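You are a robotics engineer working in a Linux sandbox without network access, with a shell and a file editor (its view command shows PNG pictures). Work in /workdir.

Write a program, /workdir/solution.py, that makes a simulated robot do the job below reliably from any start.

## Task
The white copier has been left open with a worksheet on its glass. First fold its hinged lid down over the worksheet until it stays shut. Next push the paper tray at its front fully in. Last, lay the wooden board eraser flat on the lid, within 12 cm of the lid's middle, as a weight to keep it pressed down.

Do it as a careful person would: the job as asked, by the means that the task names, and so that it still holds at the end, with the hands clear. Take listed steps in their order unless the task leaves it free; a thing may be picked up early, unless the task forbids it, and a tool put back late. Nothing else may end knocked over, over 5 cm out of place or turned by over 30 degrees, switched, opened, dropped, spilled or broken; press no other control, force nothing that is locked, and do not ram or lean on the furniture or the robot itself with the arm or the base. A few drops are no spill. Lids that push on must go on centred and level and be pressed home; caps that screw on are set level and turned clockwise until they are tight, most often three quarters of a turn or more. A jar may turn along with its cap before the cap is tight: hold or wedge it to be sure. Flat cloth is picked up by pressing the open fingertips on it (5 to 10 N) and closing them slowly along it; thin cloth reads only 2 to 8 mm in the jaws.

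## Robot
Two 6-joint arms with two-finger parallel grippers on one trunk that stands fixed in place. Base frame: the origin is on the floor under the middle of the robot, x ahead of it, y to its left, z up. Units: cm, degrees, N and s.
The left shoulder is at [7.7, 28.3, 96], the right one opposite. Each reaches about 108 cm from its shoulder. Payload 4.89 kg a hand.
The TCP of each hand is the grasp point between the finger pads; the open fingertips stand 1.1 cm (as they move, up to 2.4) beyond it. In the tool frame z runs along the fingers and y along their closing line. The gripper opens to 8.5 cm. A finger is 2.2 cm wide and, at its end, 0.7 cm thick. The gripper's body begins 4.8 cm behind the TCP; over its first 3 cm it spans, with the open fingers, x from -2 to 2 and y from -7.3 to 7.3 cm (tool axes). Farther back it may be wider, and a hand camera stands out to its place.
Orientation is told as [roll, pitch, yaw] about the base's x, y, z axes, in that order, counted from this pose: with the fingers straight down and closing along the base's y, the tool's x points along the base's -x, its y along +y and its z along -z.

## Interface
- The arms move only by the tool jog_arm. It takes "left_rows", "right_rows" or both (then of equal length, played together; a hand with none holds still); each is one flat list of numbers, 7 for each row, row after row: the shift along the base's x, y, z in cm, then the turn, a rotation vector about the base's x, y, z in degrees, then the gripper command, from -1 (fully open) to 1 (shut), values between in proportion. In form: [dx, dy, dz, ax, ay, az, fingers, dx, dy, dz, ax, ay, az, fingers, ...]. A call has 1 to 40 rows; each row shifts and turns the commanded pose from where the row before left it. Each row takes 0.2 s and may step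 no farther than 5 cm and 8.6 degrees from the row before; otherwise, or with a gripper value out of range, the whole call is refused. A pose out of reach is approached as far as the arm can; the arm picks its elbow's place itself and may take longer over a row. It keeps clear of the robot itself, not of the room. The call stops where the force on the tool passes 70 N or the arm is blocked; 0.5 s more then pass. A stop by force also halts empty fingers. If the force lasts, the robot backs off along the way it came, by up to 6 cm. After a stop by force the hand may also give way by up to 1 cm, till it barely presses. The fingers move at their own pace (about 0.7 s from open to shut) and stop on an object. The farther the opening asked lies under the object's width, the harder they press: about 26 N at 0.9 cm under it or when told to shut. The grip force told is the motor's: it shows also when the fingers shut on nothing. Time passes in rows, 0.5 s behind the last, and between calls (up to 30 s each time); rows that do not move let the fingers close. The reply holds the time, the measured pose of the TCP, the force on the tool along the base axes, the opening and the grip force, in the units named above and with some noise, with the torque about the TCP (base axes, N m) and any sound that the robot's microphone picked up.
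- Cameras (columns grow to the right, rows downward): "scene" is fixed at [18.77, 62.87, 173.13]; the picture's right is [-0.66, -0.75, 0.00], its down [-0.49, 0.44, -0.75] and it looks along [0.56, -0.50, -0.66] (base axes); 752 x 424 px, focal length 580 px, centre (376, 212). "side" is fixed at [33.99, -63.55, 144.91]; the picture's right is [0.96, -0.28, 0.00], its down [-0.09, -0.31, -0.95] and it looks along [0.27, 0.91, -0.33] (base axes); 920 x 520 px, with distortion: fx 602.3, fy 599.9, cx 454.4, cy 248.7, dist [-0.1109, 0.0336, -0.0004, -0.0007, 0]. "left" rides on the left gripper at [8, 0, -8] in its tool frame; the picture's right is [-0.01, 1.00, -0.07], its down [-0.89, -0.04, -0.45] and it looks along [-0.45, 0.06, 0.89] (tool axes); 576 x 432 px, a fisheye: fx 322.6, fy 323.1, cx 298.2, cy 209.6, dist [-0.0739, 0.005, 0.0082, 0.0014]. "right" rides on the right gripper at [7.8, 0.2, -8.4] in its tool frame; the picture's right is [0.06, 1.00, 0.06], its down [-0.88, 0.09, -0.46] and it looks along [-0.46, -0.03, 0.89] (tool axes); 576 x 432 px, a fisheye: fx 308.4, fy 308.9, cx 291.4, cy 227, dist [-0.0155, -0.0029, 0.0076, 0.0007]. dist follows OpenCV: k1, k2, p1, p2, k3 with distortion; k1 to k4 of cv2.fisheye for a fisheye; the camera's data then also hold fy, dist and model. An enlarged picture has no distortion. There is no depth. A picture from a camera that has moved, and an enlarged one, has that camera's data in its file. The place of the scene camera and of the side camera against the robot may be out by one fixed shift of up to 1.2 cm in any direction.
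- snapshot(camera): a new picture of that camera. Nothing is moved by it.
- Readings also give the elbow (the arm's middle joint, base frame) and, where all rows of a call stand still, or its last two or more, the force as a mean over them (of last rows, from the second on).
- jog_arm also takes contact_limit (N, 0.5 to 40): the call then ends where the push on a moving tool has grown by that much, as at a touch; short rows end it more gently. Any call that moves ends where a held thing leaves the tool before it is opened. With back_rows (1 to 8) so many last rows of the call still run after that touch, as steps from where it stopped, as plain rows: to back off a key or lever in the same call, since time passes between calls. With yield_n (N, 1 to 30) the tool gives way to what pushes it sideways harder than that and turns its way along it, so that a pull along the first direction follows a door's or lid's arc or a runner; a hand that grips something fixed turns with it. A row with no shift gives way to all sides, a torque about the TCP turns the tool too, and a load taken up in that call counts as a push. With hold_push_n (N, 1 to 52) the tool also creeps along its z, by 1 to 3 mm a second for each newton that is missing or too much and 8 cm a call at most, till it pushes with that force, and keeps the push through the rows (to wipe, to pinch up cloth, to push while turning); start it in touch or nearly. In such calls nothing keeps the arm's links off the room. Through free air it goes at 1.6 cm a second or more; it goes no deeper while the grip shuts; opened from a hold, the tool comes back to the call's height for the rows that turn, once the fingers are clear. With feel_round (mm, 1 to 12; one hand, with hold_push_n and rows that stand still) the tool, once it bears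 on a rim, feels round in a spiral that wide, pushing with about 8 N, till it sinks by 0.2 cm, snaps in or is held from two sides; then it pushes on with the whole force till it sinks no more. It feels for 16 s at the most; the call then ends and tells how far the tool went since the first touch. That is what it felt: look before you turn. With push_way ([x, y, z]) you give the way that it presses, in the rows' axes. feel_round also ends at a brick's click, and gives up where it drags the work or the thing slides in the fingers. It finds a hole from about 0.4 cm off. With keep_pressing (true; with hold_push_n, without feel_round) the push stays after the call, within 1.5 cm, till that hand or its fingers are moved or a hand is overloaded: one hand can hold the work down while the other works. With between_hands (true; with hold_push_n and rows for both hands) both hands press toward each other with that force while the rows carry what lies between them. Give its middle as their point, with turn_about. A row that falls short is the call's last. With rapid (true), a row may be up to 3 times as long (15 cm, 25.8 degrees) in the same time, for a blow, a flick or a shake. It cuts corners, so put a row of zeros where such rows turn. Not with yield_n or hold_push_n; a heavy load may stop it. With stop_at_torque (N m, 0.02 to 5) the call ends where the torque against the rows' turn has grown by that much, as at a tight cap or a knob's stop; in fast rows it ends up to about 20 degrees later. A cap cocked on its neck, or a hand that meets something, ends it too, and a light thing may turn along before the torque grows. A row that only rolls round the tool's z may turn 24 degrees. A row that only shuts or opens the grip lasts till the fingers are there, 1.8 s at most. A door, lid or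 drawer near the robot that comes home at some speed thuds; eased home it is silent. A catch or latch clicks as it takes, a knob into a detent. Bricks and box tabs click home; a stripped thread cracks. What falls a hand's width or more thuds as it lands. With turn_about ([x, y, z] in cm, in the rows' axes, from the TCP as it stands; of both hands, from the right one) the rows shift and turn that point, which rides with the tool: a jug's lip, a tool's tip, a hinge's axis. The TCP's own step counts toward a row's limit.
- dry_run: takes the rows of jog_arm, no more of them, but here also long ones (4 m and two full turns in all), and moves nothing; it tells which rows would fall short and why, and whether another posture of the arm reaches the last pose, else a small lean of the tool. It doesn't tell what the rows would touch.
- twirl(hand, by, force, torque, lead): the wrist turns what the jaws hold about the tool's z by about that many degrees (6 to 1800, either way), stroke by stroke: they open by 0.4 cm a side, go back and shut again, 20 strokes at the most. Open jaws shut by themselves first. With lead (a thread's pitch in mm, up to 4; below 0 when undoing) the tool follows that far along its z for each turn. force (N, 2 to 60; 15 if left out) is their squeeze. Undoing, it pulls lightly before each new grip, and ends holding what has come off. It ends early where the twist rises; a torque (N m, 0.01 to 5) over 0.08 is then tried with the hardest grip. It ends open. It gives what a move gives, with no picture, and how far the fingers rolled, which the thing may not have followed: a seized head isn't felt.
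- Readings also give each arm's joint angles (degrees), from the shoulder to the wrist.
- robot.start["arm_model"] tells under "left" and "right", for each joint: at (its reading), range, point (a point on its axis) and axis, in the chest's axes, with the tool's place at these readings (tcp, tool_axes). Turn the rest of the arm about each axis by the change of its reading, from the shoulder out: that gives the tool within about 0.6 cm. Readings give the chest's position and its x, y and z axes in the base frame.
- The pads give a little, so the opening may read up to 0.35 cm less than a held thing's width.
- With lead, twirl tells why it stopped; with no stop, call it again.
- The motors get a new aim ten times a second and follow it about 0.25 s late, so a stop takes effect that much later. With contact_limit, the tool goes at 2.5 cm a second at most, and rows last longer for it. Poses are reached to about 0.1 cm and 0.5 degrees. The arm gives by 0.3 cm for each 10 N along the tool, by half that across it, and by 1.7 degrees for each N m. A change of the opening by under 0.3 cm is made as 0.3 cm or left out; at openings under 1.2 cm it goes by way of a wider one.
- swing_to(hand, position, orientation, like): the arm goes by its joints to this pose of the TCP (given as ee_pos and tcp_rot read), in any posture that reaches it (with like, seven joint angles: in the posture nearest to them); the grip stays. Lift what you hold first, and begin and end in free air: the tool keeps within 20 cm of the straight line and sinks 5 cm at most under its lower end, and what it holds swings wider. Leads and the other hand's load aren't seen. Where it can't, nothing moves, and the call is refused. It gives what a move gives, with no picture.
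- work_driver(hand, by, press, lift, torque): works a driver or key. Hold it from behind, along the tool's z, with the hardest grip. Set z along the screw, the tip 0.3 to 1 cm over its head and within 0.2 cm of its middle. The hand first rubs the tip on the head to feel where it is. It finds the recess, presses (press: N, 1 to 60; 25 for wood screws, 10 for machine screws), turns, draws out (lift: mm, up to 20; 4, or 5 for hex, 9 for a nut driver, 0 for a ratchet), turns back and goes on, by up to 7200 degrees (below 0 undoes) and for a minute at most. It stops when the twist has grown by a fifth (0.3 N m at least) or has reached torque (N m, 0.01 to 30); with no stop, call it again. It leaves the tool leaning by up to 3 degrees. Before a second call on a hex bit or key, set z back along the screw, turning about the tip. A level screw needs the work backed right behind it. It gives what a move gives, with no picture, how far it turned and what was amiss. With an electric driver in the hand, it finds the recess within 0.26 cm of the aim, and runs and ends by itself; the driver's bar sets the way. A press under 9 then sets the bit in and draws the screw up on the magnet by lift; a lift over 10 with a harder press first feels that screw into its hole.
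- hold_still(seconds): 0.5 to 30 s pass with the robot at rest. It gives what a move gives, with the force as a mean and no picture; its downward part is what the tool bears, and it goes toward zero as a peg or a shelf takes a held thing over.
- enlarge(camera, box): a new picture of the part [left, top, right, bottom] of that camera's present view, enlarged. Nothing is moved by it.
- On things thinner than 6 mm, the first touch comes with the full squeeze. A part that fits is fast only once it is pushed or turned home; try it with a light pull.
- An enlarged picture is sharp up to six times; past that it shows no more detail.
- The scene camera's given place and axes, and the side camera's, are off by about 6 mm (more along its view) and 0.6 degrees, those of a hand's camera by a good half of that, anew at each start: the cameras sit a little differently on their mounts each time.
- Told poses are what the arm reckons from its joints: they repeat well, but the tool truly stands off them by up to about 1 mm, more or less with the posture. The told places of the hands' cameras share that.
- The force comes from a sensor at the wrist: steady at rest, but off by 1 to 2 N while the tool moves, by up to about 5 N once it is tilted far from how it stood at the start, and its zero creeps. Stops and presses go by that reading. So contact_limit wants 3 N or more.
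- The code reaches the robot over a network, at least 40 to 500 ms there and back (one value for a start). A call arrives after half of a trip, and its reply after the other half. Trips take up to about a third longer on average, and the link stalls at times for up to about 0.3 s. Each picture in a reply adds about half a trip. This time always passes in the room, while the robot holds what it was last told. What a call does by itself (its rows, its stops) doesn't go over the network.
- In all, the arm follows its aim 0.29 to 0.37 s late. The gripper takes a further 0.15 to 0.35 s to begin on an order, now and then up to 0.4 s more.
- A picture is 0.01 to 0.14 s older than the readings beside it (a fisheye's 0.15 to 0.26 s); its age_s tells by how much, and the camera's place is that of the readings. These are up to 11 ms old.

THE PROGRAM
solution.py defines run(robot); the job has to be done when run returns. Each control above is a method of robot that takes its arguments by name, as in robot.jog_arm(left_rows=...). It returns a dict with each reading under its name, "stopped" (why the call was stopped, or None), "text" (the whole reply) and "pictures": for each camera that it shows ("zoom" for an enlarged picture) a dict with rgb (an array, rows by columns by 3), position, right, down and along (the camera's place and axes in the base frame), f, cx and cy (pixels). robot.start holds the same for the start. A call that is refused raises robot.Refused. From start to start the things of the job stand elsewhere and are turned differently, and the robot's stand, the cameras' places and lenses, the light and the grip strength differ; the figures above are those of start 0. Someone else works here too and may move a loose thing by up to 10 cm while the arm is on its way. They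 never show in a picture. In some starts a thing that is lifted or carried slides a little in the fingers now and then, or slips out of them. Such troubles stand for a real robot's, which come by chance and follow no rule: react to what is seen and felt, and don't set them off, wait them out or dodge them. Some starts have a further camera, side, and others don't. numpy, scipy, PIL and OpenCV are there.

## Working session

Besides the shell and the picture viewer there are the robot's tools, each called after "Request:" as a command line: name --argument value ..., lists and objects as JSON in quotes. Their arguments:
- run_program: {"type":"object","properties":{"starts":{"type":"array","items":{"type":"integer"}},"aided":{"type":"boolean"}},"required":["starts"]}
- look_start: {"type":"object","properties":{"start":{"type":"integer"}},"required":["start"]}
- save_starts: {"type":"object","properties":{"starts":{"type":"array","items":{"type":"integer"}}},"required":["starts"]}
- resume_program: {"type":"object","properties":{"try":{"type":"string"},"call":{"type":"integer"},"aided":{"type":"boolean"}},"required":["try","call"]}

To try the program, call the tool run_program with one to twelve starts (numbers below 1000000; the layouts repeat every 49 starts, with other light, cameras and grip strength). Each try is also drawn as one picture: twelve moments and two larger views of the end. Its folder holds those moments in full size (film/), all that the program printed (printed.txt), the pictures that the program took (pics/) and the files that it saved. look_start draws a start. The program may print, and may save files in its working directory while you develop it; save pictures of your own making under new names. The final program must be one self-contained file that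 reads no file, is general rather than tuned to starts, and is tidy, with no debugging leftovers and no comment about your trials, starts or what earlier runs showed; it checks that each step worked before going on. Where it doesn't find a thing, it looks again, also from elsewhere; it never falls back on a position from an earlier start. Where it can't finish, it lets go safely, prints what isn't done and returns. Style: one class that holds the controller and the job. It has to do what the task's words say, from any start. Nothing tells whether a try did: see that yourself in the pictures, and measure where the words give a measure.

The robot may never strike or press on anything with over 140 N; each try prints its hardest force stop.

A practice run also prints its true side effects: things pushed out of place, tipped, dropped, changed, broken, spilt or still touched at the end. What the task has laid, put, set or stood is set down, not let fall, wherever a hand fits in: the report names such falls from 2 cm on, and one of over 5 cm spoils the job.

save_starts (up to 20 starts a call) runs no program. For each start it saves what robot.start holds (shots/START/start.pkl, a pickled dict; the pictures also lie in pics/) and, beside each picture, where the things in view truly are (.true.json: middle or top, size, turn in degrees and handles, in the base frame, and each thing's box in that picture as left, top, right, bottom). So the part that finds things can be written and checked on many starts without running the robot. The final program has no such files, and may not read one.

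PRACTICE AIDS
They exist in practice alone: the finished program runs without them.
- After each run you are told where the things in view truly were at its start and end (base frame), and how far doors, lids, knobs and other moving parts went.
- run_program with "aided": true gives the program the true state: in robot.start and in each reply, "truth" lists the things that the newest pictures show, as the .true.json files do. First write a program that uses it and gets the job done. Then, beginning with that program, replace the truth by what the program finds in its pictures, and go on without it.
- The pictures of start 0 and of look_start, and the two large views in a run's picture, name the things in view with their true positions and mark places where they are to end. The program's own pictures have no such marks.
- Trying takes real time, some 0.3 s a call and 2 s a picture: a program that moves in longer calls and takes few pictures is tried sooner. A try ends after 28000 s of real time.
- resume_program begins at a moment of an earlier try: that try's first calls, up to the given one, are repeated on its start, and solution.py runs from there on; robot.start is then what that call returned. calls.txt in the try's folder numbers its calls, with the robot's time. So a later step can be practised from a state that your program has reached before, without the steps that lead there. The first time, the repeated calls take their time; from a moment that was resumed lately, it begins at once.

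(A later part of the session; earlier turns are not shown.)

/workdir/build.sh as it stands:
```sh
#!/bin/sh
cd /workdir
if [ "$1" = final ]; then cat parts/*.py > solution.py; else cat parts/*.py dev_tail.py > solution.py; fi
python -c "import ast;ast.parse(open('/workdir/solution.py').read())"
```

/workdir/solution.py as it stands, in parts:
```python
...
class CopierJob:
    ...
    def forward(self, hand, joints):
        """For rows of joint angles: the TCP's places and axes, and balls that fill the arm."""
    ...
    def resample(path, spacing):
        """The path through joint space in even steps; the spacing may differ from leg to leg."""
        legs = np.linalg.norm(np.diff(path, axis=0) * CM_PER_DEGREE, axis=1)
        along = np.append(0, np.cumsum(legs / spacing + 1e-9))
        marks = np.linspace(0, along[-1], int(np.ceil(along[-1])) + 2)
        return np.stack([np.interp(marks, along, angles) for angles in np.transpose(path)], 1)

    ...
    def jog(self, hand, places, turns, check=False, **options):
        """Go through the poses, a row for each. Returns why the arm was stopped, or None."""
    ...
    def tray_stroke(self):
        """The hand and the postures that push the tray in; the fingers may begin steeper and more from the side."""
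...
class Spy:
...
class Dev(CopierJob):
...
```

```bash
cd /workdir && cat parts/70* parts/80* dev_tail.py
```

```text
    # ---------------------------------------------------------------- moving the eraser

    @staticmethod
    def apart(one, two):
        """How far the ends of the eraser's wood lie apart between two of its poses."""
        return (np.linalg.norm(one[0] - two[0] + (one[1] - two[1]) @ WOOD_MIDDLE)
                + ERASER[0] / 2 * np.linalg.norm(np.cross(one[1][:, 0], two[1][:, 0])))

    def hover(self, hand, place, turn, opening):
        """Go over the eraser and look at it again; tells whether it still lies as it was seen."""
        expected, self.working = self.eraser, hand
        if hand not in self.surveyed:
            self.survey(hand, STRIP_SIGHT)
        joints = self.inverse(hand, place, turn)[0]
        self.make_way(hand, np.vstack([joints, *self.gate(hand, joints[0])]))
        if self.gaps(hand, self.joints(hand), opening).min() < 1.0:
            self.leave_strip(hand)
        self.set_jaws(hand, opening)
        self.go(hand, joints[0])
        self.see_eraser([self.look(hand)], trusted=True)
        return self.eraser is not None and self.apart(self.eraser, expected) < 0.7

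    def leave_strip(self, hand):
        """Take a hand that is down beside the copier up over the lid."""
        way = self.gate(hand, self.joints(hand))
        if way:
            self.go(hand, way[-1])

    def slide(self, hand, style, way):
        """Slide the eraser along the shelf with the shut fingertips, from beside it or pressed on its top.

        Till it has been seen to follow a drag, the fingertips go no farther than they could slip on its top.
        """
        pushing = self.beside(style[3:])
        if not pushing and not self.drag_proven:
            way = way[:max(7, np.sum(~self.beside(style[3:] + way @ self.footprint(self.eraser)[1][:, :2])) - 2)]
        places, turns = self.slide_poses(self.eraser, style[None], way)
        if not self.hover(hand, places[0] + SLIDE_HOVER * Z, turns[0], 0.0):
            return
        began = self.eraser[0]
        touched = self.line(hand, places[0] if pushing else places[0] - Z, turns[0], step=0.2, contact_limit=4)
        higher = (self.pose(hand)[0] - places[0]) * Z
        dragging = touched and not pushing and higher[2] < 0.7
        if dragging:
            rows = np.maximum(np.arange(-7, len(way)), 0)
            self.jog(hand, places[rows] + higher, turns[rows], hold_push_n=DRAG_PRESS, push_way=[0, 0, -1])
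        elif pushing and not touched:
            rows = [*range(len(way)), -2]
            self.jog(hand, places[rows], turns[rows], contact_limit=8)
        self.line(hand, np.append(self.pose(hand)[0][:2], places[-1, 2] + SLIDE_HOVER), contact_limit=15)
        self.see_eraser([self.look(hand)])
        if self.eraser is None:
            self.find_eraser()
        if dragging:
            self.drag_proven = (self.eraser[0] - began - 0.6 * way[-1]) @ way[-1] > 0
            self.slips = 0 if self.drag_proven else self.slips + 1

    def holds(self, hand):
        return self.asked[hand] == 0 and self.opening[hand] > ERASER[2] - 0.8

    def pick(self, hand, style, opening):
        """Take the eraser by its long sides."""
        (place,), (turn,), _ = self.grasp_poses(self.eraser, style[None])
        if not self.hover(hand, place + self.way_out(turn), turn, opening):
            return
        (place,), (turn,), (span,) = self.grasp_poses(self.eraser, style[None])
        above = place + self.way_out(turn)
        self.line(hand, above, turn, contact_limit=7)
        self.line(hand, place, turn, step=0.4, contact_limit=7)
        if np.linalg.norm(self.pose(hand)[0] - place) < 0.7:
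            self.set_jaws(hand, span - 1.0, rows=6)
            self.set_jaws(hand, 0.0)
            if self.holds(hand) and self.opening[hand] < span + 0.9:
                self.held[hand] = (self.eraser[0] - self.pose(hand)[0]) @ turn * (1, 0, 1), turn.T @ self.eraser[1]
                self.note_eraser(None)
                return
            self.set_jaws(hand, opening)
        self.line(hand, above, turn, step=0.5, contact_limit=15)
        self.see_eraser([self.look(hand)])

    def way_up(self, hand):
        """Postures that raise the held eraser past the lid's edge, as far in over the shelf as there is room for."""
        (place, level), path = self.pose(hand), [self.joints(hand)]
        turn, corners = level, self.eraser_points(self.held[hand])
        steps = self.grid((-0.5, 0, 0.6, 1.5), (-0.4, 0, 0.4), (-6, 0, 6), (-4, 0, 4), (-2, 0, 2))
        for bottom in np.arange(place[2] + (corners @ turn[2]).min(), 1.5, 0.6)[1:]:
            turns = self.turn("zyx", steps[:, 2:]) @ turn
            places = np.column_stack([place[:2] + steps[:, :2], bottom - (turns[:, 2] @ corners.T).min(1)])
            inside = (places + np.minimum(turns[..., 2], turns @ self.held[hand][0]))[:, :2] - SHELF[0:4:2]
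            room, joints = self.room_at(hand, places, turns), self.inverse(hand, places, turns)[0]
            cost = (8 * np.maximum(1.6 - room, 0) ** 2 + (np.maximum(6 - inside, 0) ** 2).sum(1) / 5
                    + (self.angle(turns, level) / 30) ** 2 + (places[:, 2] - place[2]) / 4
                    + ((((joints - path[-1]) * CM_PER_DEGREE) ** 2).sum(1) + self.angle(turns, turn)) / 40)
            if room[cost.argmin()] < min(LEAST_ROOM, self.gaps(hand, path[0]).min()):
                break
            place, turn = places[cost.argmin()], turns[cost.argmin()]
            path.append(joints[cost.argmin()])

    def lay_pose(self, hand):
        """The TCP's pose that has the held eraser near the lid's middle: level, or tipped toward its felt."""
        middle, axes = self.held[hand]
        turn, up = self.pose(hand)[1], axes[:, 2]
        if self.opening[hand] < NARROW_GRIP:
            up = up * np.tan(np.radians(TIPPED)) - axes[:, 1] * np.sign(axes[2, 1])
        level = Rotation.align_vectors([Z], [turn @ up])[0].as_matrix() @ turn
        height = abs(level @ axes)[2] @ ERASER
        choices = self.grid(range(0, -9, -2), (-6, -3, 0, 3, 6), range(-180, 180, 10))
        turns = self.turn("z", choices[:, 2:]) @ level
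        places = LID_MIDDLE + choices * (1, 1, 0) + height / 2 * Z - turns @ middle
        above = places + CARRY_HEIGHT * Z
        room = np.minimum(self.room_at(hand, above, turns) - CARRY_HEIGHT, self.room_at(hand, places, turns))
        bend = self.inverse(hand, above, turns)[0][:, 2]
        merit = (3 * np.minimum(room, 0) - np.hypot(*choices[:, :2].T) / 8 - abs(choices[:, 2]) / 90
                 + np.minimum(bend, 30) / 30 - np.linalg.norm(places - self.pose(hand)[0], axis=1) / 20)
        if room[merit.argmax()] < -1.5:
            raise RuntimeError("the lid's middle is out of reach")
        return places[merit.argmax()], turns[merit.argmax()]

    def carry(self, hand, height):
        """Take the held eraser, so high over the lid, to above where it is to lie. Tells whether it was stopped."""
        way_up = self.way_up(hand)
        if len(way_up) > 1 and self.follow(hand, way_up, limit=12):
            return True
        (place, turn), (end, end_turn) = self.pose(hand), self.lay_pose(hand)
        end = end + height * Z
        corner = np.array([*place[:2], max(end[2], place[2])]), turn
        places, turns = map(np.concatenate, zip(self.between((place, turn), corner, 2),
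                                                self.between(corner, (end, end_turn), 5)))
        joints, possible = self.inverse(hand, places, turns)
        self.make_way(hand, joints[possible])
        route = joints[:-1][possible[:-1]]
        routes = [route, *(route + self.random.normal(0, 2, (5, 1, 6)))]
        return bool(self.follow(hand, self.plan(hand, joints[-1], routes, berth=3.0), limit=12))

    def lower(self, hand, place, turn):
        """Lower the held eraser to a pose till it bears. Returns how far above that pose the hand then stands."""
        self.line(hand, place + 2.5 * Z, turn, contact_limit=8)
        for limit in (7, 15):
            if self.holds(hand) and self.pose(hand)[0][2] > place[2] + 0.4:
                self.line(hand, place - 1.2 * Z, turn, step=0.15, contact_limit=limit)
        return self.pose(hand)[0][2] - place[2]

    def lay(self, hand):
        """Carry the eraser over the lid, set it down there and let go. Tells whether it got there in the hand.

        An early touch is believed only once it has come again.
        """
        height, slack = CARRY_HEIGHT, 1.2
        for _ in range(7):
            if not self.holds(hand):
                break
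            self.see_held(hand)
            place, turn = self.lay_pose(hand)
            if np.linalg.norm((self.pose(hand)[0] - place)[:2]) > 6 or self.angle(self.pose(hand)[1], turn) > 25:
                height += 2.5 * self.carry(hand, height)
            elif self.lower(hand, place, turn) < slack:
                break
            else:
                slack *= 2.2
        else:
            raise RuntimeError("the eraser could not be brought down on the lid")
        arrived = self.holds(hand)
        self.let_go(hand)
        if arrived:
            self.see_eraser([self.look(hand)])
        return arrived

    def let_go(self, hand):
        """Open the fingers, if they still hold the eraser, and lift them off it."""
        (place, turn), (middle, axes) = self.pose(hand), self.held.pop(hand)
        if self.holds(hand):
            self.set_jaws(hand, self.opening[hand] + (0.8 if self.opening[hand] < NARROW_GRIP else 2.0), rows=6)
            self.shift(hand, self.way_out(turn), contact_limit=15)
            self.note_eraser((place + turn @ middle, turn @ axes))
            self.eraser = None

    def eraser_is_laid(self):
        """Whether the eraser was last seen flat on the lid and near its middle."""
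        middle, axes = self.eraser
        return (not self.on_side(axes) and abs(middle[2] - ERASER[2] / 2) < 0.7
                and np.linalg.norm((middle - LID_MIDDLE)[:2]) < 11.0)

    def lay_eraser(self):
        """Bring the eraser onto the lid; where no hand fits round it, first slide it to a better place."""
        slides, set_down = 0, False
        for _ in range(12):
            if self.held:
                set_down = self.lay(self.working)
            if self.eraser is None:
                self.find_eraser()
            if set_down and self.eraser_is_laid():
                return
            (merit, room, *grasp), slide = self.best_grasp(self.eraser), None
            if self.eraser[0][2] < 0 and (merit < 0.55 - 0.2 * slides or room < 0.85 - 0.1 * slides):
                first, second = (self.best_push, self.best_drag) if self.slips else (self.best_drag, self.best_push)
                slide = first(self.eraser, merit)
                if not slide and room < LEAST_ROOM and self.slips < 4:
                    slide = second(self.eraser, merit)
            if slide:
                slides += 1
                self.slide(*slide)
            elif room > 0:
                self.pick(*grasp)
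            else:
                self.eraser = None
                raise RuntimeError("no hand fits in beside the eraser")
        raise RuntimeError("the eraser did not come to lie on the lid")

    # ---------------------------------------------------------------- the job

    def withdraw(self):
        """Set down what is still held, and take both hands back to where they began."""
        for hand in list(self.held):
            if self.holds(hand):
                self.shift(hand, (SHELF_Z - self.pose(hand)[0][2]) * Z, step=0.3, contact_limit=6)
            self.let_go(hand)
        for hand in sorted(HANDS, key=lambda h: h != self.working):
            if self.box_distance(self.pose(hand)[0][None], [COPIER_BOX, OUTPUT_SHELF])[0] < 22:
                self.make_way(hand, self.home[hand][None])
                self.go(hand, self.home[hand])

    def attempt(self, step, tries):
        """Do a step, again if it goes wrong. Returns what was amiss the last time, or None."""
        trouble = None
        for _ in range(tries):
            try:
                return step()
            except (RuntimeError, ValueError, self.robot.Refused) as error:
                trouble = str(error)
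        return trouble

    def work(self):
        """Do the steps in their order, each only once the one before has worked, and take the hands clear."""
        trouble = self.attempt(self.find_copier, 1)
        if trouble:
            print(f"Nothing is done: {trouble}.")
            return
        steps = {"shut the lid": self.shut_lid, "push the tray in": self.push_tray,
                 "lay the eraser on the lid": self.lay_eraser}
        for index, step in enumerate(steps.values()):
            trouble = self.attempt(step, 3)
            if trouble:
                print(f"Not done: {', '.join(list(steps)[index:])} ({trouble}).")
                break
        trouble = self.attempt(self.withdraw, 3)
        if trouble:
            print(f"Not done: take the hands clear ({trouble}).")


def run(robot):
    CopierJob(robot).work()


import pickle,time,traceback
np.set_printoptions(precision=2,suppress=True,linewidth=200)
class Spy:
    def __init__(s,r): s.r=r;s.start=r.start;s.Refused=r.Refused;s.job=None;s.truth={}
    def note(s,r):
        t=r.get('truth')
        if t: s.truth.update({x['name']:x for x in (t['things'] if isinstance(t,dict) else t)})
    def __getattr__(s,n):
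        def f(**k):
            try: out=getattr(s.r,n)(**k)
            except s.Refused as e: print('  REFUSED',n,e);raise
            j=s.job;s.note(out)
            if n=='jog_arm':
                h=[a for a in k if a.endswith('rows')][0][:-5];old=j.reading;j.reading=out
                extra=[l[:70] for l in out['text'].split('\n') if not l.startswith(('left','right','chest','t:'))]
                print('  %.1f'%out['t'],h[0],len(k[h+'_rows'])//7,j.pose(h)[0],'F',j.force(h).round(1),'op',out[h+'_opening'],'gap %.2f'%j.gaps(h,j.joints(h)).min(),k.get('contact_limit',''),*extra);j.reading=old
            if n=='dry_run' and 'short' in out['text']: print('  DRY',out['text'][:300])
            return out
        return f
class Dev(CopierJob):
    def force(s,h): return np.array(s.reading[h+'_ft_force'])@s.axes
    def state(s):
        return dict(origin=s.origin,axes=s.axes,camera_error={k:v.copy() for k,v in s.camera_error.items()},lid_angle=s.lid_angle,tray_out=s.tray_out,eraser=s.eraser,held=dict(s.held),opening=dict(s.opening),asked=dict(s.asked),felt_height=s.felt_height,white=dict(s.white),reading=dict(s.reading,pictures=0))
    def view(s,c,p):
        s.log.append((c,p,s.state(),dict(s.robot.truth)));print('   view',len(s.log)-1,c);return super().view(c,p)
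    def show(s,e): return 'None' if e is None else '%s %.0f tilt %.0f'%(e[0],(np.degrees(np.arctan2(e[1][1,0],e[1][0,0]))+90)%180-90,np.degrees(np.arccos(min(1,abs(e[1][2,2])))))
    def true_eraser(s):
        e=s.robot.truth.get('board eraser')
        return '' if e is None else ' TRUE '+s.show(((np.array(e['centre'])-s.origin)@s.axes,s.axes.T@s.turn('z',e['yaw'])))+' %s'%e['tilt']
    def fit_copier(s,*a,**k):
        t=time.process_time();r=super().fit_copier(*a,**k);T=s.robot.truth
        print('COPIER share %.2f'%r,s.origin,'%.2f'%np.degrees(np.arctan2(s.axes[1,0],s.axes[0,0])),('err',(s.origin-T['copier lid']['pivot'])@s.axes) if 'copier lid' in T else '','%.1fs'%(time.process_time()-t));return r
    def see_lid(s,v): r=super().see_lid(v);print('LID',r,s.robot.truth.get('copier lid',{}).get('now'));return r
    def see_tray(s,v): r=super().see_tray(v);print('TRAY',r and round(r,1),s.robot.truth.get('copier paper tray',{}).get('now'));return r
    def begin_stroke(s,h,path): print('STROKE',h,Rotation.from_matrix(s.forward(h,path[[0,-1]])[1]@FINGERS_DOWN).as_euler('zyz',degrees=True).round().tolist());super().begin_stroke(h,path)
    def press_home(s,*a): r=super().press_home(*a);print('SHORT %.2f'%r);return r
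    def see_eraser(s,*a,**k): super().see_eraser(*a,**k);print('ERASER',s.show(s.eraser),s.true_eraser())
    def see_held(s,h):
        b=s.held[h];super().see_held(h);p,R=s.pose(h);print('HELD',b[0],s.held[h][0],s.show((p+R@s.held[h][0],R@s.held[h][1])),s.true_eraser())
    def survey(s,h,t): print('SURVEY',h,t);return super().survey(h,t)
    def best_grasp(s,e): t=time.process_time();g=super().best_grasp(e);s.quiet or print('GRASP merit %.2f room %.2f'%g[:2],*g[2:],'%.1fs'%(time.process_time()-t));return g
    def slide(s,*a): print('DRAG',*a[:2],a[2][-1]);return super().slide(*a)
    def better_places(s,*a): s.quiet=1;r=super().better_places(*a);s.quiet=0;return r
    quiet=0
    def pick(s,*a): print('PICK');return super().pick(*a)
    def lay(s,*a): print('LAY');return super().lay(*a)
    def withdraw(s,*a): print('WITHDRAW');return super().withdraw(*a)
    def plan(s,h,*a,**k):
        t=time.process_time();p=super().plan(h,*a,**k);print('  plan',len(p),'%.1fs'%(time.process_time()-t),'room %.2f'%s.gaps(h,s.resample(p,.7)).min());return p
    def attempt(s,step,tries):
        def f():
            try: return step()
            except Exception as e: print('TROUBLE',repr(e));raise
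        return super().attempt(f,tries)
def run(robot):
    spy=Spy(robot);spy.note(robot.start);j=Dev(spy);spy.job=j;j.log=[]
    try: j.work()
    except Exception: print('CRASH',traceback.format_exc()[-1200:])
    print('END t',j.reading['t']);print(' '*3000)
    pickle.dump((robot.start,j.log),open('log.pkl','wb'))
```

```bash
cd /workdir && ls runs | tail -12; for s in 91 336 483; do echo == $s; sed -n '/^STROKE/,$p' runs/044_start$s/printed.txt | awk '/^STROKE/{n++} n>=2' | sed -n 1,32p | cut -c1-170; done; cat dev.py
```

```text
043_start200
043_start211
043_start287
043_start42
044_start140
044_start189
044_start238
044_start336
044_start385
044_start434
044_start483
044_start91
== 91
STROKE left [[30.0, 55.0, 90.0], [30.0, 80.0, 120.0]]
  plan 26 0.2s room 0.59
  66.8 l 28 [-51.12   6.89  -8.28] F [-0.9 -0.6 -2.8] op 0.0 gap 2.71 
  70.4 l 13 [-49.62   5.32  -9.39] F [-0.7 -1.  -2.6] op 0.0 gap 0.62 15
  75.9 l 36 [-43.27   5.09  -9.52] F [-0.3 -1.4 -2.4] op 0.0 gap -1.49 35 stopped in row 23 (left hand): the force on the tool changed by as muc
  77.4 l 34 [-43.22   5.05  -9.42] F [-1.5 -1.3 -1.9] op 0.0 gap -1.46 7 stopped in row 4 (left hand): the force on the tool changed by as much
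  83.9 l 28 [-40.2    5.04  -9.4 ] F [-12.1  -2.    1.2] op 0.0 gap -1.44 15
  89.9 l 28 [-37.     5.34  -9.25] F [-2.4 -1.5  0.4] op 0.0 gap -1.27 15 stopped in row 27 (left hand): the force on the tool changed by as muc
SHORT -0.37
  91.4 l 3 [-38.99   5.35  -9.27] F [-0.2 -1.2 -3.2] op 0.0 gap -1.28 
  94.2 l 10 [-45.16   5.19  -9.8 ] F [-0.3 -1.6 -3. ] op 0.0 gap -1.28 
   view 16 scene
   view 17 right
   view 18 left
   view 19 side
COPIER share 0.81 [  7.21 118.05  91.78] 89.54  0.5s
TRAY 0.6 None
SURVEY right [-16.  -23.5  -8.8]
SURVEY left [-16.  -23.5  -8.8]
  plan 30 0.2s room 3.56
  102.9 l 29 [-18.73 -17.8   13.79] F [-0.   0.2 -0.7] op 0.0 gap 7.02 
   view 20 left
  plan 18 0.1s room 5.50
  110.3 l 30 [-17.29 -25.2   14.57] F [ 0.8  0.7 -0.2] op 0.0 gap 5.42 
   view 21 left
COPIER share 0.77 [  7.33 118.08  91.78] 89.46  0.6s
ERASER [-13.78 -27.41 -10.5 ] -5 tilt 0 
GRASP merit 0.76 room 1.05 left [180.  -16.  -16.   -1.3   0.    0. ] 7.0 0.3s
PICK
  114.6 l 4 [-17.29 -25.09  14.59] F [0.7 0.3 0. ] op 7.0 gap 5.52 
  plan 19 0.1s room 1.32
  118.8 l 15 [-15.49 -26.12   4.2 ] F [ 0.5  0.7 -0.3] op 7.0 gap 2.91 
== 336
STROKE left [[30.0, 55.0, 90.0], [30.0, 80.0, 120.0]]
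  plan 26 0.1s room 0.59
  100.6 l 29 [-51.29   6.23  -8.09] F [-0.6  2.7 -0.6] op 0.0 gap 2.98 
  104.2 l 14 [-49.54   5.33  -9.4 ] F [-0.4  2.8  0.6] op 0.0 gap 0.63 15
  109.4 l 36 [-43.54   5.09  -9.47] F [0.8 3.6 1.6] op 0.0 gap -1.47 35 stopped in row 22 (left hand): the force on the tool changed by as muc
  110.9 l 36 [-43.48   5.11  -9.41] F [-2.7  3.3  3.2] op 0.0 gap -1.44 7 stopped in row 4 (left hand): the force on the tool changed by as much
  117.4 l 29 [-40.26   5.1   -9.38] F [-11.2   2.7   5.5] op 0.0 gap -1.40 15
  124.1 l 29 [-36.8    5.26  -9.4 ] F [-3.1  4.5  3.6] op 0.0 gap -1.42 15 stopped in row 29 (left hand): the force on the tool changed by as muc
SHORT -0.53
  125.4 l 3 [-38.71   5.09  -9.48] F [0.7 3.3 1.2] op 0.0 gap -1.51 
  128.1 l 10 [-45.13   5.21  -9.81] F [0.5 3.4 0.8] op 0.0 gap -1.28 
   view 24 scene
   view 25 right
   view 26 left
   view 27 side
COPIER share 0.80 [  6.98 118.45  91.68] 89.66  0.8s
TRAY 0.0 None
SURVEY right [-16.  -23.5  -8.8]
SURVEY left [-16.  -23.5  -8.8]
  plan 30 0.2s room 3.20
  136.6 l 29 [-17.9  -16.52  13.17] F [0.8 1.  0. ] op 0.0 gap 7.02 
   view 28 left
  plan 14 0.0s room 7.01
  142.6 l 25 [-18.28 -23.78  14.11] F [0.1 0.4 0.1] op 0.0 gap 7.01 
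   view 29 left
COPIER share 0.76 [  7.01 118.47  91.68] 89.67  0.8s
ERASER [-14.31 -27.55 -10.48] -5 tilt 0 
GRASP merit 0.84 room 0.99 left [180.  -18.  -12.   -1.8   0.    0. ] 6.5 0.3s
PICK
  147.4 l 4 [-18.31 -23.73  14.11] F [-0.3  0.5  0.2] op 6.51 gap 7.01 
  plan 21 0.2s room 1.81
  150.5 l 11 [-16.1  -26.49   4.49] F [-0.4  0.3 -0.3] op 6.51 gap 2.92 
== 483
STROKE left [[30.0, 55.0, 90.0], [30.0, 70.0, 120.0]]
  plan 25 0.1s room 0.59
  74.2 l 31 [-50.9    3.19  -8.24] F [-2.1 -1.8 -3.6] op 0.0 gap 2.86 
  78.6 l 15 [-49.38   2.21  -9.45] F [-2.4 -2.3 -4.9] op 0.0 gap 0.59 15
  86.2 l 31 [-38.51   1.68  -9.94] F [-7.  -4.4 -4.7] op 0.0 gap -2.07 35
  89.2 l 26 [-37.75   1.71  -9.91] F [-5.5 -5.6 -3.9] op 0.0 gap -2.17 7 stopped in row 11 (left hand): the force on the tool changed by as muc
  91.2 l 8 [-37.74   1.72  -9.91] F [-5.5 -5.4 -4.8] op 0.0 gap -2.18 15 stopped in row 6 (left hand): the force on the tool changed by as much
SHORT 0.08
  92.9 l 3 [-39.7    1.65  -9.95] F [-2.9 -4.5 -5.9] op 0.0 gap -1.80 
  95.7 l 9 [-44.96   2.16  -9.69] F [-2.6 -3.8 -6. ] op 0.0 gap -0.91 
   view 16 scene
   view 17 right
   view 18 left
   view 19 side
COPIER share 0.92 [  7.14 118.82  91.59] 89.61  0.5s
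TRAY 0.8 None
SURVEY right [-16.  -23.5  -8.8]
SURVEY left [-16.  -23.5  -8.8]
  plan 28 0.1s room 3.86
  104.9 l 25 [-21.57 -16.44  13.67] F [-1.  -1.3 -2.3] op 0.0 gap 7.02 
   view 20 left
  plan 17 0.0s room 7.02
  111.9 l 25 [-15.32 -21.93  15.28] F [-0.8  0.1 -0.1] op 0.0 gap 7.02 
   view 21 left
COPIER share 0.92 [  7.08 118.35  91.58] 89.56  0.6s
ERASER [-14.24 -27.47 -10.48] -5 tilt 0 
GRASP merit 0.78 room 1.05 left [180.  -16.  -15.5  -1.3   0.    0. ] 7.0 0.3s
PICK
  116.8 l 4 [-14.84 -22.    15.28] F [-0.5 -0.  -0.5] op 6.99 gap 7.02 
  plan 19 0.2s room 1.53
  120.7 l 11 [-14.78 -26.39   4.19] F [-0.8  0.7  1.2] op 6.99 gap 2.96 
  125.9 l 11 [-12.48 -29.27  -4.35] F [-0.7  0.8  2. ] op 6.99 gap 1.59 15
from lib import *
import glob,time
def source(): return ''.join(open(f).read() for f in sorted(glob.glob('/workdir/parts/*.py')))
exec(source(),globals())
class Fake:
    class Refused(Exception): pass
    def __init__(s,st): s.start=st
def job(s):
    j=CopierJob(Fake(start(s)));o,y=frame(s);j.origin=o;j.axes=Rz(y)
    e=truth(s)['board eraser']
    return j,((np.array(e['centre'])-o)@j.axes,Rz(np.radians(e['yaw'])-y))
names=['up']*5+['elb']+['fore']*8+['bump','cap']+['w1']*3+['w2']*2+['w3a','w3b','w3c','w3d']+[n for n in ['tip','pad','pad2','spr','palm','base']+['cpl']*5 for _ in range(4)]+['cam','brk']+['blk']*4
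def worst(g,n=4):
    b={}
    for k,v in zip(names,g): b[k]=min(v,b.get(k,99))
    return ' '.join('%s %.2f'%kv for kv in sorted(b.items(),key=lambda kv:kv[1])[:n])
RUNS=[r for r in sorted(glob.glob('runs/016_*'))]+['runs/015_start%d'%s for s in (22,14,8)]
def logged(j,run):
    """views of a logged run: (kind, view, eraser truth, reading)"""
    out=[];felt=None
    for l in pickle.load(open(run+'/log.pkl','rb'))[2]:
        if l[0]=='felt': felt=l[1];continue
        j.reading=l[4];j.lid_angle=0.;j.opening={h:float(np.clip(l[4][h+'_opening'],0,8.5)) for h in HANDS}
        out.append((l[0],j.view(l[1],l[2]),l[3],l[4]))
    return out,felt
def replay(run):
    st,log=pickle.load(open(f'runs/{run}/log.pkl','rb'));j=CopierJob(Fake(st))
    def at(i,later=None):
        c,p,state,T=log[i];j.__dict__.update({k:(dict(v) if isinstance(v,dict) else v) for k,v in state.items()});v=j.view(c,p)
        if later is not None: j.__dict__.update({k:log[later][2][k] for k in('origin','axes','camera_error')})
        e=T.get('board eraser')
        return v,e and ((np.array(e['centre'])-j.origin)@j.axes,j.axes.T@j.turn('z',e['yaw']))
    return j,at,log
def overlay(j,v,poses,scale=2,image=None):
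    im=cv2.resize(v['rgb'] if image is None else image,None,fx=scale,fy=scale,interpolation=cv2.INTER_CUBIC).copy()
    for (m,a),col in zip(poses,[(0,255,0),(255,0,255),(0,255,255)]):
        rim,out=j.outline(WOOD,EDGE_RADIUS,(j.eye(v)[0]-m)@a,.5)
        for p in (j.project(v,m+rim@a.T)+.5)*scale: cv2.circle(im,p.astype(int).tolist(),1,col,-1)
    return im
```

View /workdir/v/tray.png

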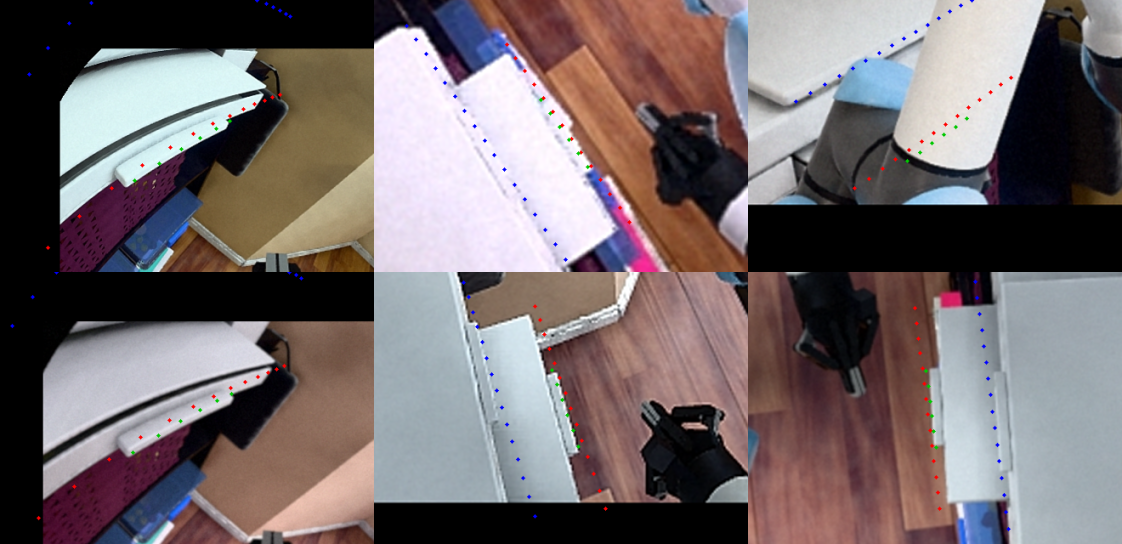

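```bash
cd /workdir && cat mkresume.py; cat probe_tail.py | head -40; sed -n 1,60p runs/044_start91/calls.txt | cut -c1-150; ls runs/044_start91
```

```text
# usage: mkresume.py run view_index  -> appends a resume driver to solution.py
import sys,pickle,base64,zlib
import numpy as np
st,log=pickle.load(open(f'runs/{sys.argv[1]}/log.pkl','rb'));state=dict(log[int(sys.argv[2])][2]);state.pop('reading')
st=dict(st,pictures={k:dict(v,rgb=0) for k,v in st['pictures'].items()})
blob=base64.b64encode(zlib.compress(pickle.dumps((st,state)))).decode()
open('solution.py','a').write(f'''
def run(robot):
    import base64,zlib
    st,state=pickle.loads(zlib.decompress(base64.b64decode("{blob}")))
    spy=Spy(robot);spy.start=st;j=Dev(spy);spy.job=j;j.log=[];j.__dict__.update(state);j.reading=robot.hold_still(seconds=0.5)
    j.surveyed={{'right'}};j.known_seats=np.concatenate(list(j.camera_error.values())),0.3
    try: print(j.attempt(j.lay_eraser,3),j.attempt(j.withdraw,3))
    except Exception: print('CRASH',traceback.format_exc()[-1200:])
    print('END t',j.reading['t']);print(' '*3000);pickle.dump((st,j.log),open('log.pkl','wb'))
''')

def run(robot):
    st=dict(robot.start);import pickle
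    j=CopierJob.__new__(CopierJob);j.robot=robot;j.reading=st;j.origin=np.array([102.0, 11.0, 92.0]);j.axes=j.turn('z',6.203448)
    j.base={'right':np.array([6.,-42,96]),'left':np.array([6.,42,96])};j.asked={'right':0.};j.opening={'right':0.}
    np.set_printoptions(precision=2,suppress=True)
    h='right';q=j.joints(h)+(1.5,-8,0,0,0,0)
    p,R=j.forward(h,q)[:2];j.line(h,p[0],R[0])
    def goto(q):
        a=j.joints(h);n=int(abs(q-a).max()/1.2)+1;p,R=j.forward(h,np.linspace(a,q,n+1)[1:])[:2];assert not j.jog(h,p,R,contact_limit=12)
    for lift,bend in ((50, 57), (40, 75), (30, 92), (20, 85), (15, 90), (12, 100)):
        q=np.array([15,lift,bend,lift+bend+55,90,5.]);goto(q)
        for k in range(70):
            q[0]-=0.1;p,R=j.forward(h,q)[:2];j.jog(h,p,R)
            l=[x for x in j.reading['text'].split('\n') if 'leant' in x or 'touch' in x]
            if l or j.joints(h)[0]-q[0]>.3: break
        c=j.forward(h,j.joints(h))[2][0];b=(j.base[h]-j.origin)@j.axes;a=np.radians(j.joints(h)[0]);out=np.array([np.cos(a),np.sin(a),0])@j.axes;K=np.array([-57,-43.05,0])-b
        print(j.joints(h),'elbow',(c[5]-b)@out,'wrist',(c[15]-b)@out,'corner along %.2f inward %.2f'%(K@out,K@np.cross(Z,out)),l)
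        q[0]=15;goto(q)
1 1.6 s jog_arm
2 3.2 s jog_arm
3 3.4 s snapshot
4 3.7 s snapshot
5 4.0 s snapshot
6 4.3 s snapshot
7 15.5 s jog_arm
8 19.7 s jog_arm
9 19.9 s snapshot
10 20.2 s snapshot
11 20.4 s snapshot
12 20.7 s snapshot
13 32.1 s jog_arm
14 32.6 s dry_run
15 38.7 s jog_arm
16 46.7 s jog_arm
17 52.4 s jog_arm
18 55.0 s jog_arm
19 57.7 s jog_arm
20 57.8 s snapshot
21 58.1 s snapshot
22 58.4 s snapshot
23 58.6 s snapshot
24 60.3 s dry_run
25 66.8 s jog_arm
26 66.9 s dry_run
27 70.4 s jog_arm
28 70.5 s dry_run
29 75.9 s jog_arm
30 77.4 s jog_arm
31 83.9 s jog_arm
32 89.9 s jog_arm
33 91.4 s jog_arm
34 94.2 s jog_arm
35 94.4 s snapshot
36 94.7 s snapshot
37 95.0 s snapshot
38 95.2 s snapshot
39 96.3 s dry_run
40 102.9 s jog_arm
41 103.1 s snapshot
42 103.4 s dry_run
43 110.3 s jog_arm
44 110.4 s snapshot
45 114.6 s jog_arm
46 114.9 s dry_run
47 118.8 s jog_arm
48 119.0 s dry_run
49 123.8 s jog_arm
50 124.0 s snapshot
51 125.3 s jog_arm
52 128.5 s jog_arm
53 132.4 s jog_arm
54 134.0 s jog_arm
55 134.2 s snapshot
56 134.7 s dry_run
57 141.0 s jog_arm
58 141.3 s dry_run
59 151.5 s jog_arm
60 151.7 s snapshot
calls.txt
film
film.png
log.pkl
pics
printed.txt
solution.py
```

```bash
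cd /workdir && cat > mkprobe.py <<'EOF'
# usage: mkprobe.py run view_index body.py  -> appends a resume driver with own body to solution.py
import sys,pickle,base64,zlib,textwrap
import numpy as np
st,log=pickle.load(open(f'runs/{sys.argv[1]}/log.pkl','rb'));state=dict(log[int(sys.argv[2])][2]);state.pop('reading')
st=dict(st,pictures={k:dict(v,rgb=0) for k,v in st['pictures'].items()})
blob=base64.b64encode(zlib.compress(pickle.dumps((st,state)))).decode()
body=textwrap.indent(open(sys.argv[3]).read(),' '*8)
open('solution.py','a').write(f'''
def run(robot):
    import base64,zlib
    st,state=pickle.loads(zlib.decompress(base64.b64decode("{blob}")))
    spy=Spy(robot);spy.start=st;j=Dev(spy);spy.job=j;j.log=[];j.__dict__.update(state);j.reading=robot.hold_still(seconds=0.5)
    j.known_seats=np.concatenate(list(j.camera_error.values())),0.3
    try:
{body}
    except Exception: print('CRASH',traceback.format_exc()[-1200:])
    print('END t',j.reading['t']);print(' '*3000);pickle.dump((st,j.log),open('log.pkl','wb'))
''')
EOF
grep -n "TRAY\|LID" runs/044_start91/printed.txt | head
cat > b1.py <<'EOF'
j.tray_out=9.6
hand,path=j.tray_stroke()
fine=j.resample(path[:-1],0.5);P,R=j.forward(hand,fine)[:2]
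print(len(P))
marks=np.flatnonzero(np.diff(np.floor(P[:,0]/0.7)))+1
for part in np.split(np.arange(len(P)),marks):
    if P[part[-1],0]>-41: break
    s=j.jog(hand,P[part],R[part],contact_limit=35)
    spy.snapshot(camera='scene');T=spy.truth
    print('M',(np.array(j.reading['left_moment'])@j.axes).round(2),{k:(v.get('now'),((np.array(v.get('pivot',v.get('centre',[0,0,0])))-j.origin)@j.axes).round(2).tolist()) for k,v in T.items() if k in('copier lid','copier paper tray')})
EOF
./build.sh; python mkprobe.py 044_start91 16 b1.py
```

```text
19:LID 55.5 None
20:TRAY 9.4 None
34:LID 0.0 None
52:TRAY 0.6 None
```

Request:
resume_program --try "044_start91" --call 27 --aided true

```text
start 91: the program ran to its end; ended at 95 s after 27 calls; force stops 0; side effects: copier tray is still touched; picture: runs/045_start91/film.png
truly, at the start (base frame, cm): copier lid middle [11.3, 109.5, 103.1], turned to 55.6 degrees (shut 0.0, open 80.0); copier paper tray middle [6.9, 89.6, 80.5], slid to 9.44 (shut 0.0, open 22.0); board eraser middle [34.4, 104.0, 81.2], turned 85.0 degrees
truly, at the end (base frame, cm): copier lid middle [11.2, 102.3, 92.4], turned to -0.0 degrees (shut 0.0, open 80.0); copier paper tray middle [6.9, 93.8, 80.9], slid to 5.13 (shut 0.0, open 22.0); board eraser middle [34.4, 104.0, 81.2], turned 85.0 degrees; stack of copier paper middle [6.9, 94.4, 81.2], turned 0.0 degrees; copier copy key middle [-10.3, 94.5, 90.2], slid to -0.0 (shut 0.0, open 0.3); sums worksheet middle [10.9, 100.6, 90.7], its own corners [[-3.6, 110.4, 92.1], [-2.3, 89.0, 89.1], [25.5, 90.7, 89.4], [24.2, 112.1, 92.3]], 100% lying open; copier middle [6.9, 100.1, 85.7], turned 0.0 degrees; copier power key middle [-10.2, 104.0, 91.5], slid to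 -0.0 (shut 0.0, open 0.3); yarn basket middle [6.5, 105.1, 60.5], turned 0.0 degrees; pocket paint case middle [-29.6, 97.1, 85.3], turned 0.0 degrees; yarn cake middle [18.9, 99.3, 52.3]
truly, parts that move: copier lid turns from 0 (shut) to 80 (open) degrees: 55.6 at the start, -0 to 55.6 on the way, -0 at the end; copier paper tray slides from 0 (shut) to 220 (open) mm: 94.4 at the start, 51.3 to 94.4 on the way, 51.3 at the end; copier power key slides from 0 (shut) to 3 (open) mm: -0 at the start, -0 to -0 on the way, -0 at the end; copier copy key slides from 0 (shut) to 3 (open) mm: -0 at the start, -0 to -0 on the way, -0 at the end
```

```bash
cd /workdir && cut -c1-220 runs/045_start91/printed.txt | head -40
```

```text
54
  73.0 l 1 [-49.76   5.29  -9.42] F [-0.5 -1.3 -2.7] op 0.0 gap 0.62 35
M [-0.23 -0.06  0.01] {'copier lid': (-0.0, [0.25, 0.11, -0.08]), 'copier paper tray': (9.44, [-28.45, 0.08, -11.28])}
  74.8 l 3 [-49.16   5.31  -9.42] F [-1.3 -0.9 -2.8] op 0.0 gap 0.31 35
M [-0.32 -0.13  0.13] {'copier lid': (-0.0, [0.25, 0.11, -0.08]), 'copier paper tray': (9.44, [-28.45, 0.08, -11.28])}
  76.7 l 4 [-48.37   5.3   -9.54] F [-1.2 -1.5 -2.6] op 0.0 gap -0.11 35
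M [-0.24 -0.12  0.11] {'copier lid': (-0.0, [0.25, 0.11, -0.08]), 'copier paper tray': (9.44, [-28.45, 0.08, -11.28])}
  78.4 l 3 [-47.74   5.2   -9.54] F [-1.7 -0.8 -2.8] op 0.0 gap -0.41 35
M [-0.34 -0.16  0.18] {'copier lid': (-0.0, [0.25, 0.11, -0.08]), 'copier paper tray': (9.44, [-28.45, 0.08, -11.28])}
  80.3 l 4 [-47.19   5.13  -9.62] F [-11.6  -5.4   2.3] op 0.0 gap -0.59 35
M [ 0.1  -0.34  0.69] {'copier lid': (-0.0, [0.25, 0.11, -0.08]), 'copier paper tray': (9.38, [-28.35, 0.09, -11.28])}
  82.0 l 3 [-46.3    5.11  -9.55] F [-11.9  -7.8   8.5] op 0.0 gap -0.75 35
M [ 0.59 -0.63  0.66] {'copier lid': (-0.0, [0.25, 0.11, -0.08]), 'copier paper tray': (8.6, [-27.65, 0.09, -11.28])}
  83.8 l 3 [-45.69   5.32  -9.53] F [-11.4  -7.6  18.4] op 0.0 gap -0.94 35
M [ 1.3  -0.99  0.59] {'copier lid': (-0.0, [0.25, 0.11, -0.08]), 'copier paper tray': (8.17, [-27.15, 0.09, -11.28])}
  85.7 l 4 [-44.77   5.22  -9.58] F [-11.6  -7.4  35. ] op 0.0 gap -1.57 35
M [ 2.53 -1.54  0.62] {'copier lid': (-0.0, [0.25, 0.11, 0.02]), 'copier paper tray': (7.5, [-26.55, 0.1, -11.28])}
  87.4 l 3 [-44.24   5.13  -9.89] F [-13.5  -5.9  34.8] op 0.0 gap -1.61 35
M [ 2.55 -1.37  0.73] {'copier lid': (-0.0, [-0.45, 0.1, 1.52]), 'copier paper tray': (7.1, [-26.15, 0.1, -11.18])}
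  89.2 l 3 [-43.48   5.03  -9.88] F [-14.7  -5.2  36. ] op 0.0 gap -1.64 35
M [ 2.59 -1.32  0.87] {'copier lid': (-0.0, [-0.65, 0.1, 1.82]), 'copier paper tray': (6.55, [-25.65, 0.11, -11.18])}
  90.9 l 3 [-42.92   5.01 -10.06] F [-16.8  -5.   36.8] op 0.0 gap -1.70 35
M [ 2.71 -1.27  1.04] {'copier lid': (-0.0, [-1.05, 0.1, 2.62]), 'copier paper tray': (6.11, [-25.25, 0.11, -11.08])}
  92.6 l 3 [-42.14   4.96 -10.04] F [-15.9  -4.6  38.7] op 0.0 gap -1.67 35
M [ 2.9  -1.21  1.11] {'copier lid': (-0.0, [-1.25, 0.09, 2.92]), 'copier paper tray': (5.53, [-24.65, 0.11, -10.98])}
  94.3 l 3 [-41.57   4.93 -10.09] F [-18.4  -3.4  39. ] op 0.0 gap -1.67 35
M [ 2.91 -1.13  1.24] {'copier lid': (-0.0, [-1.65, 0.09, 3.52]), 'copier paper tray': (5.14, [-24.25, 0.12, -10.88])}
END t 94.3
                                                                                                                                                                                                                            
```

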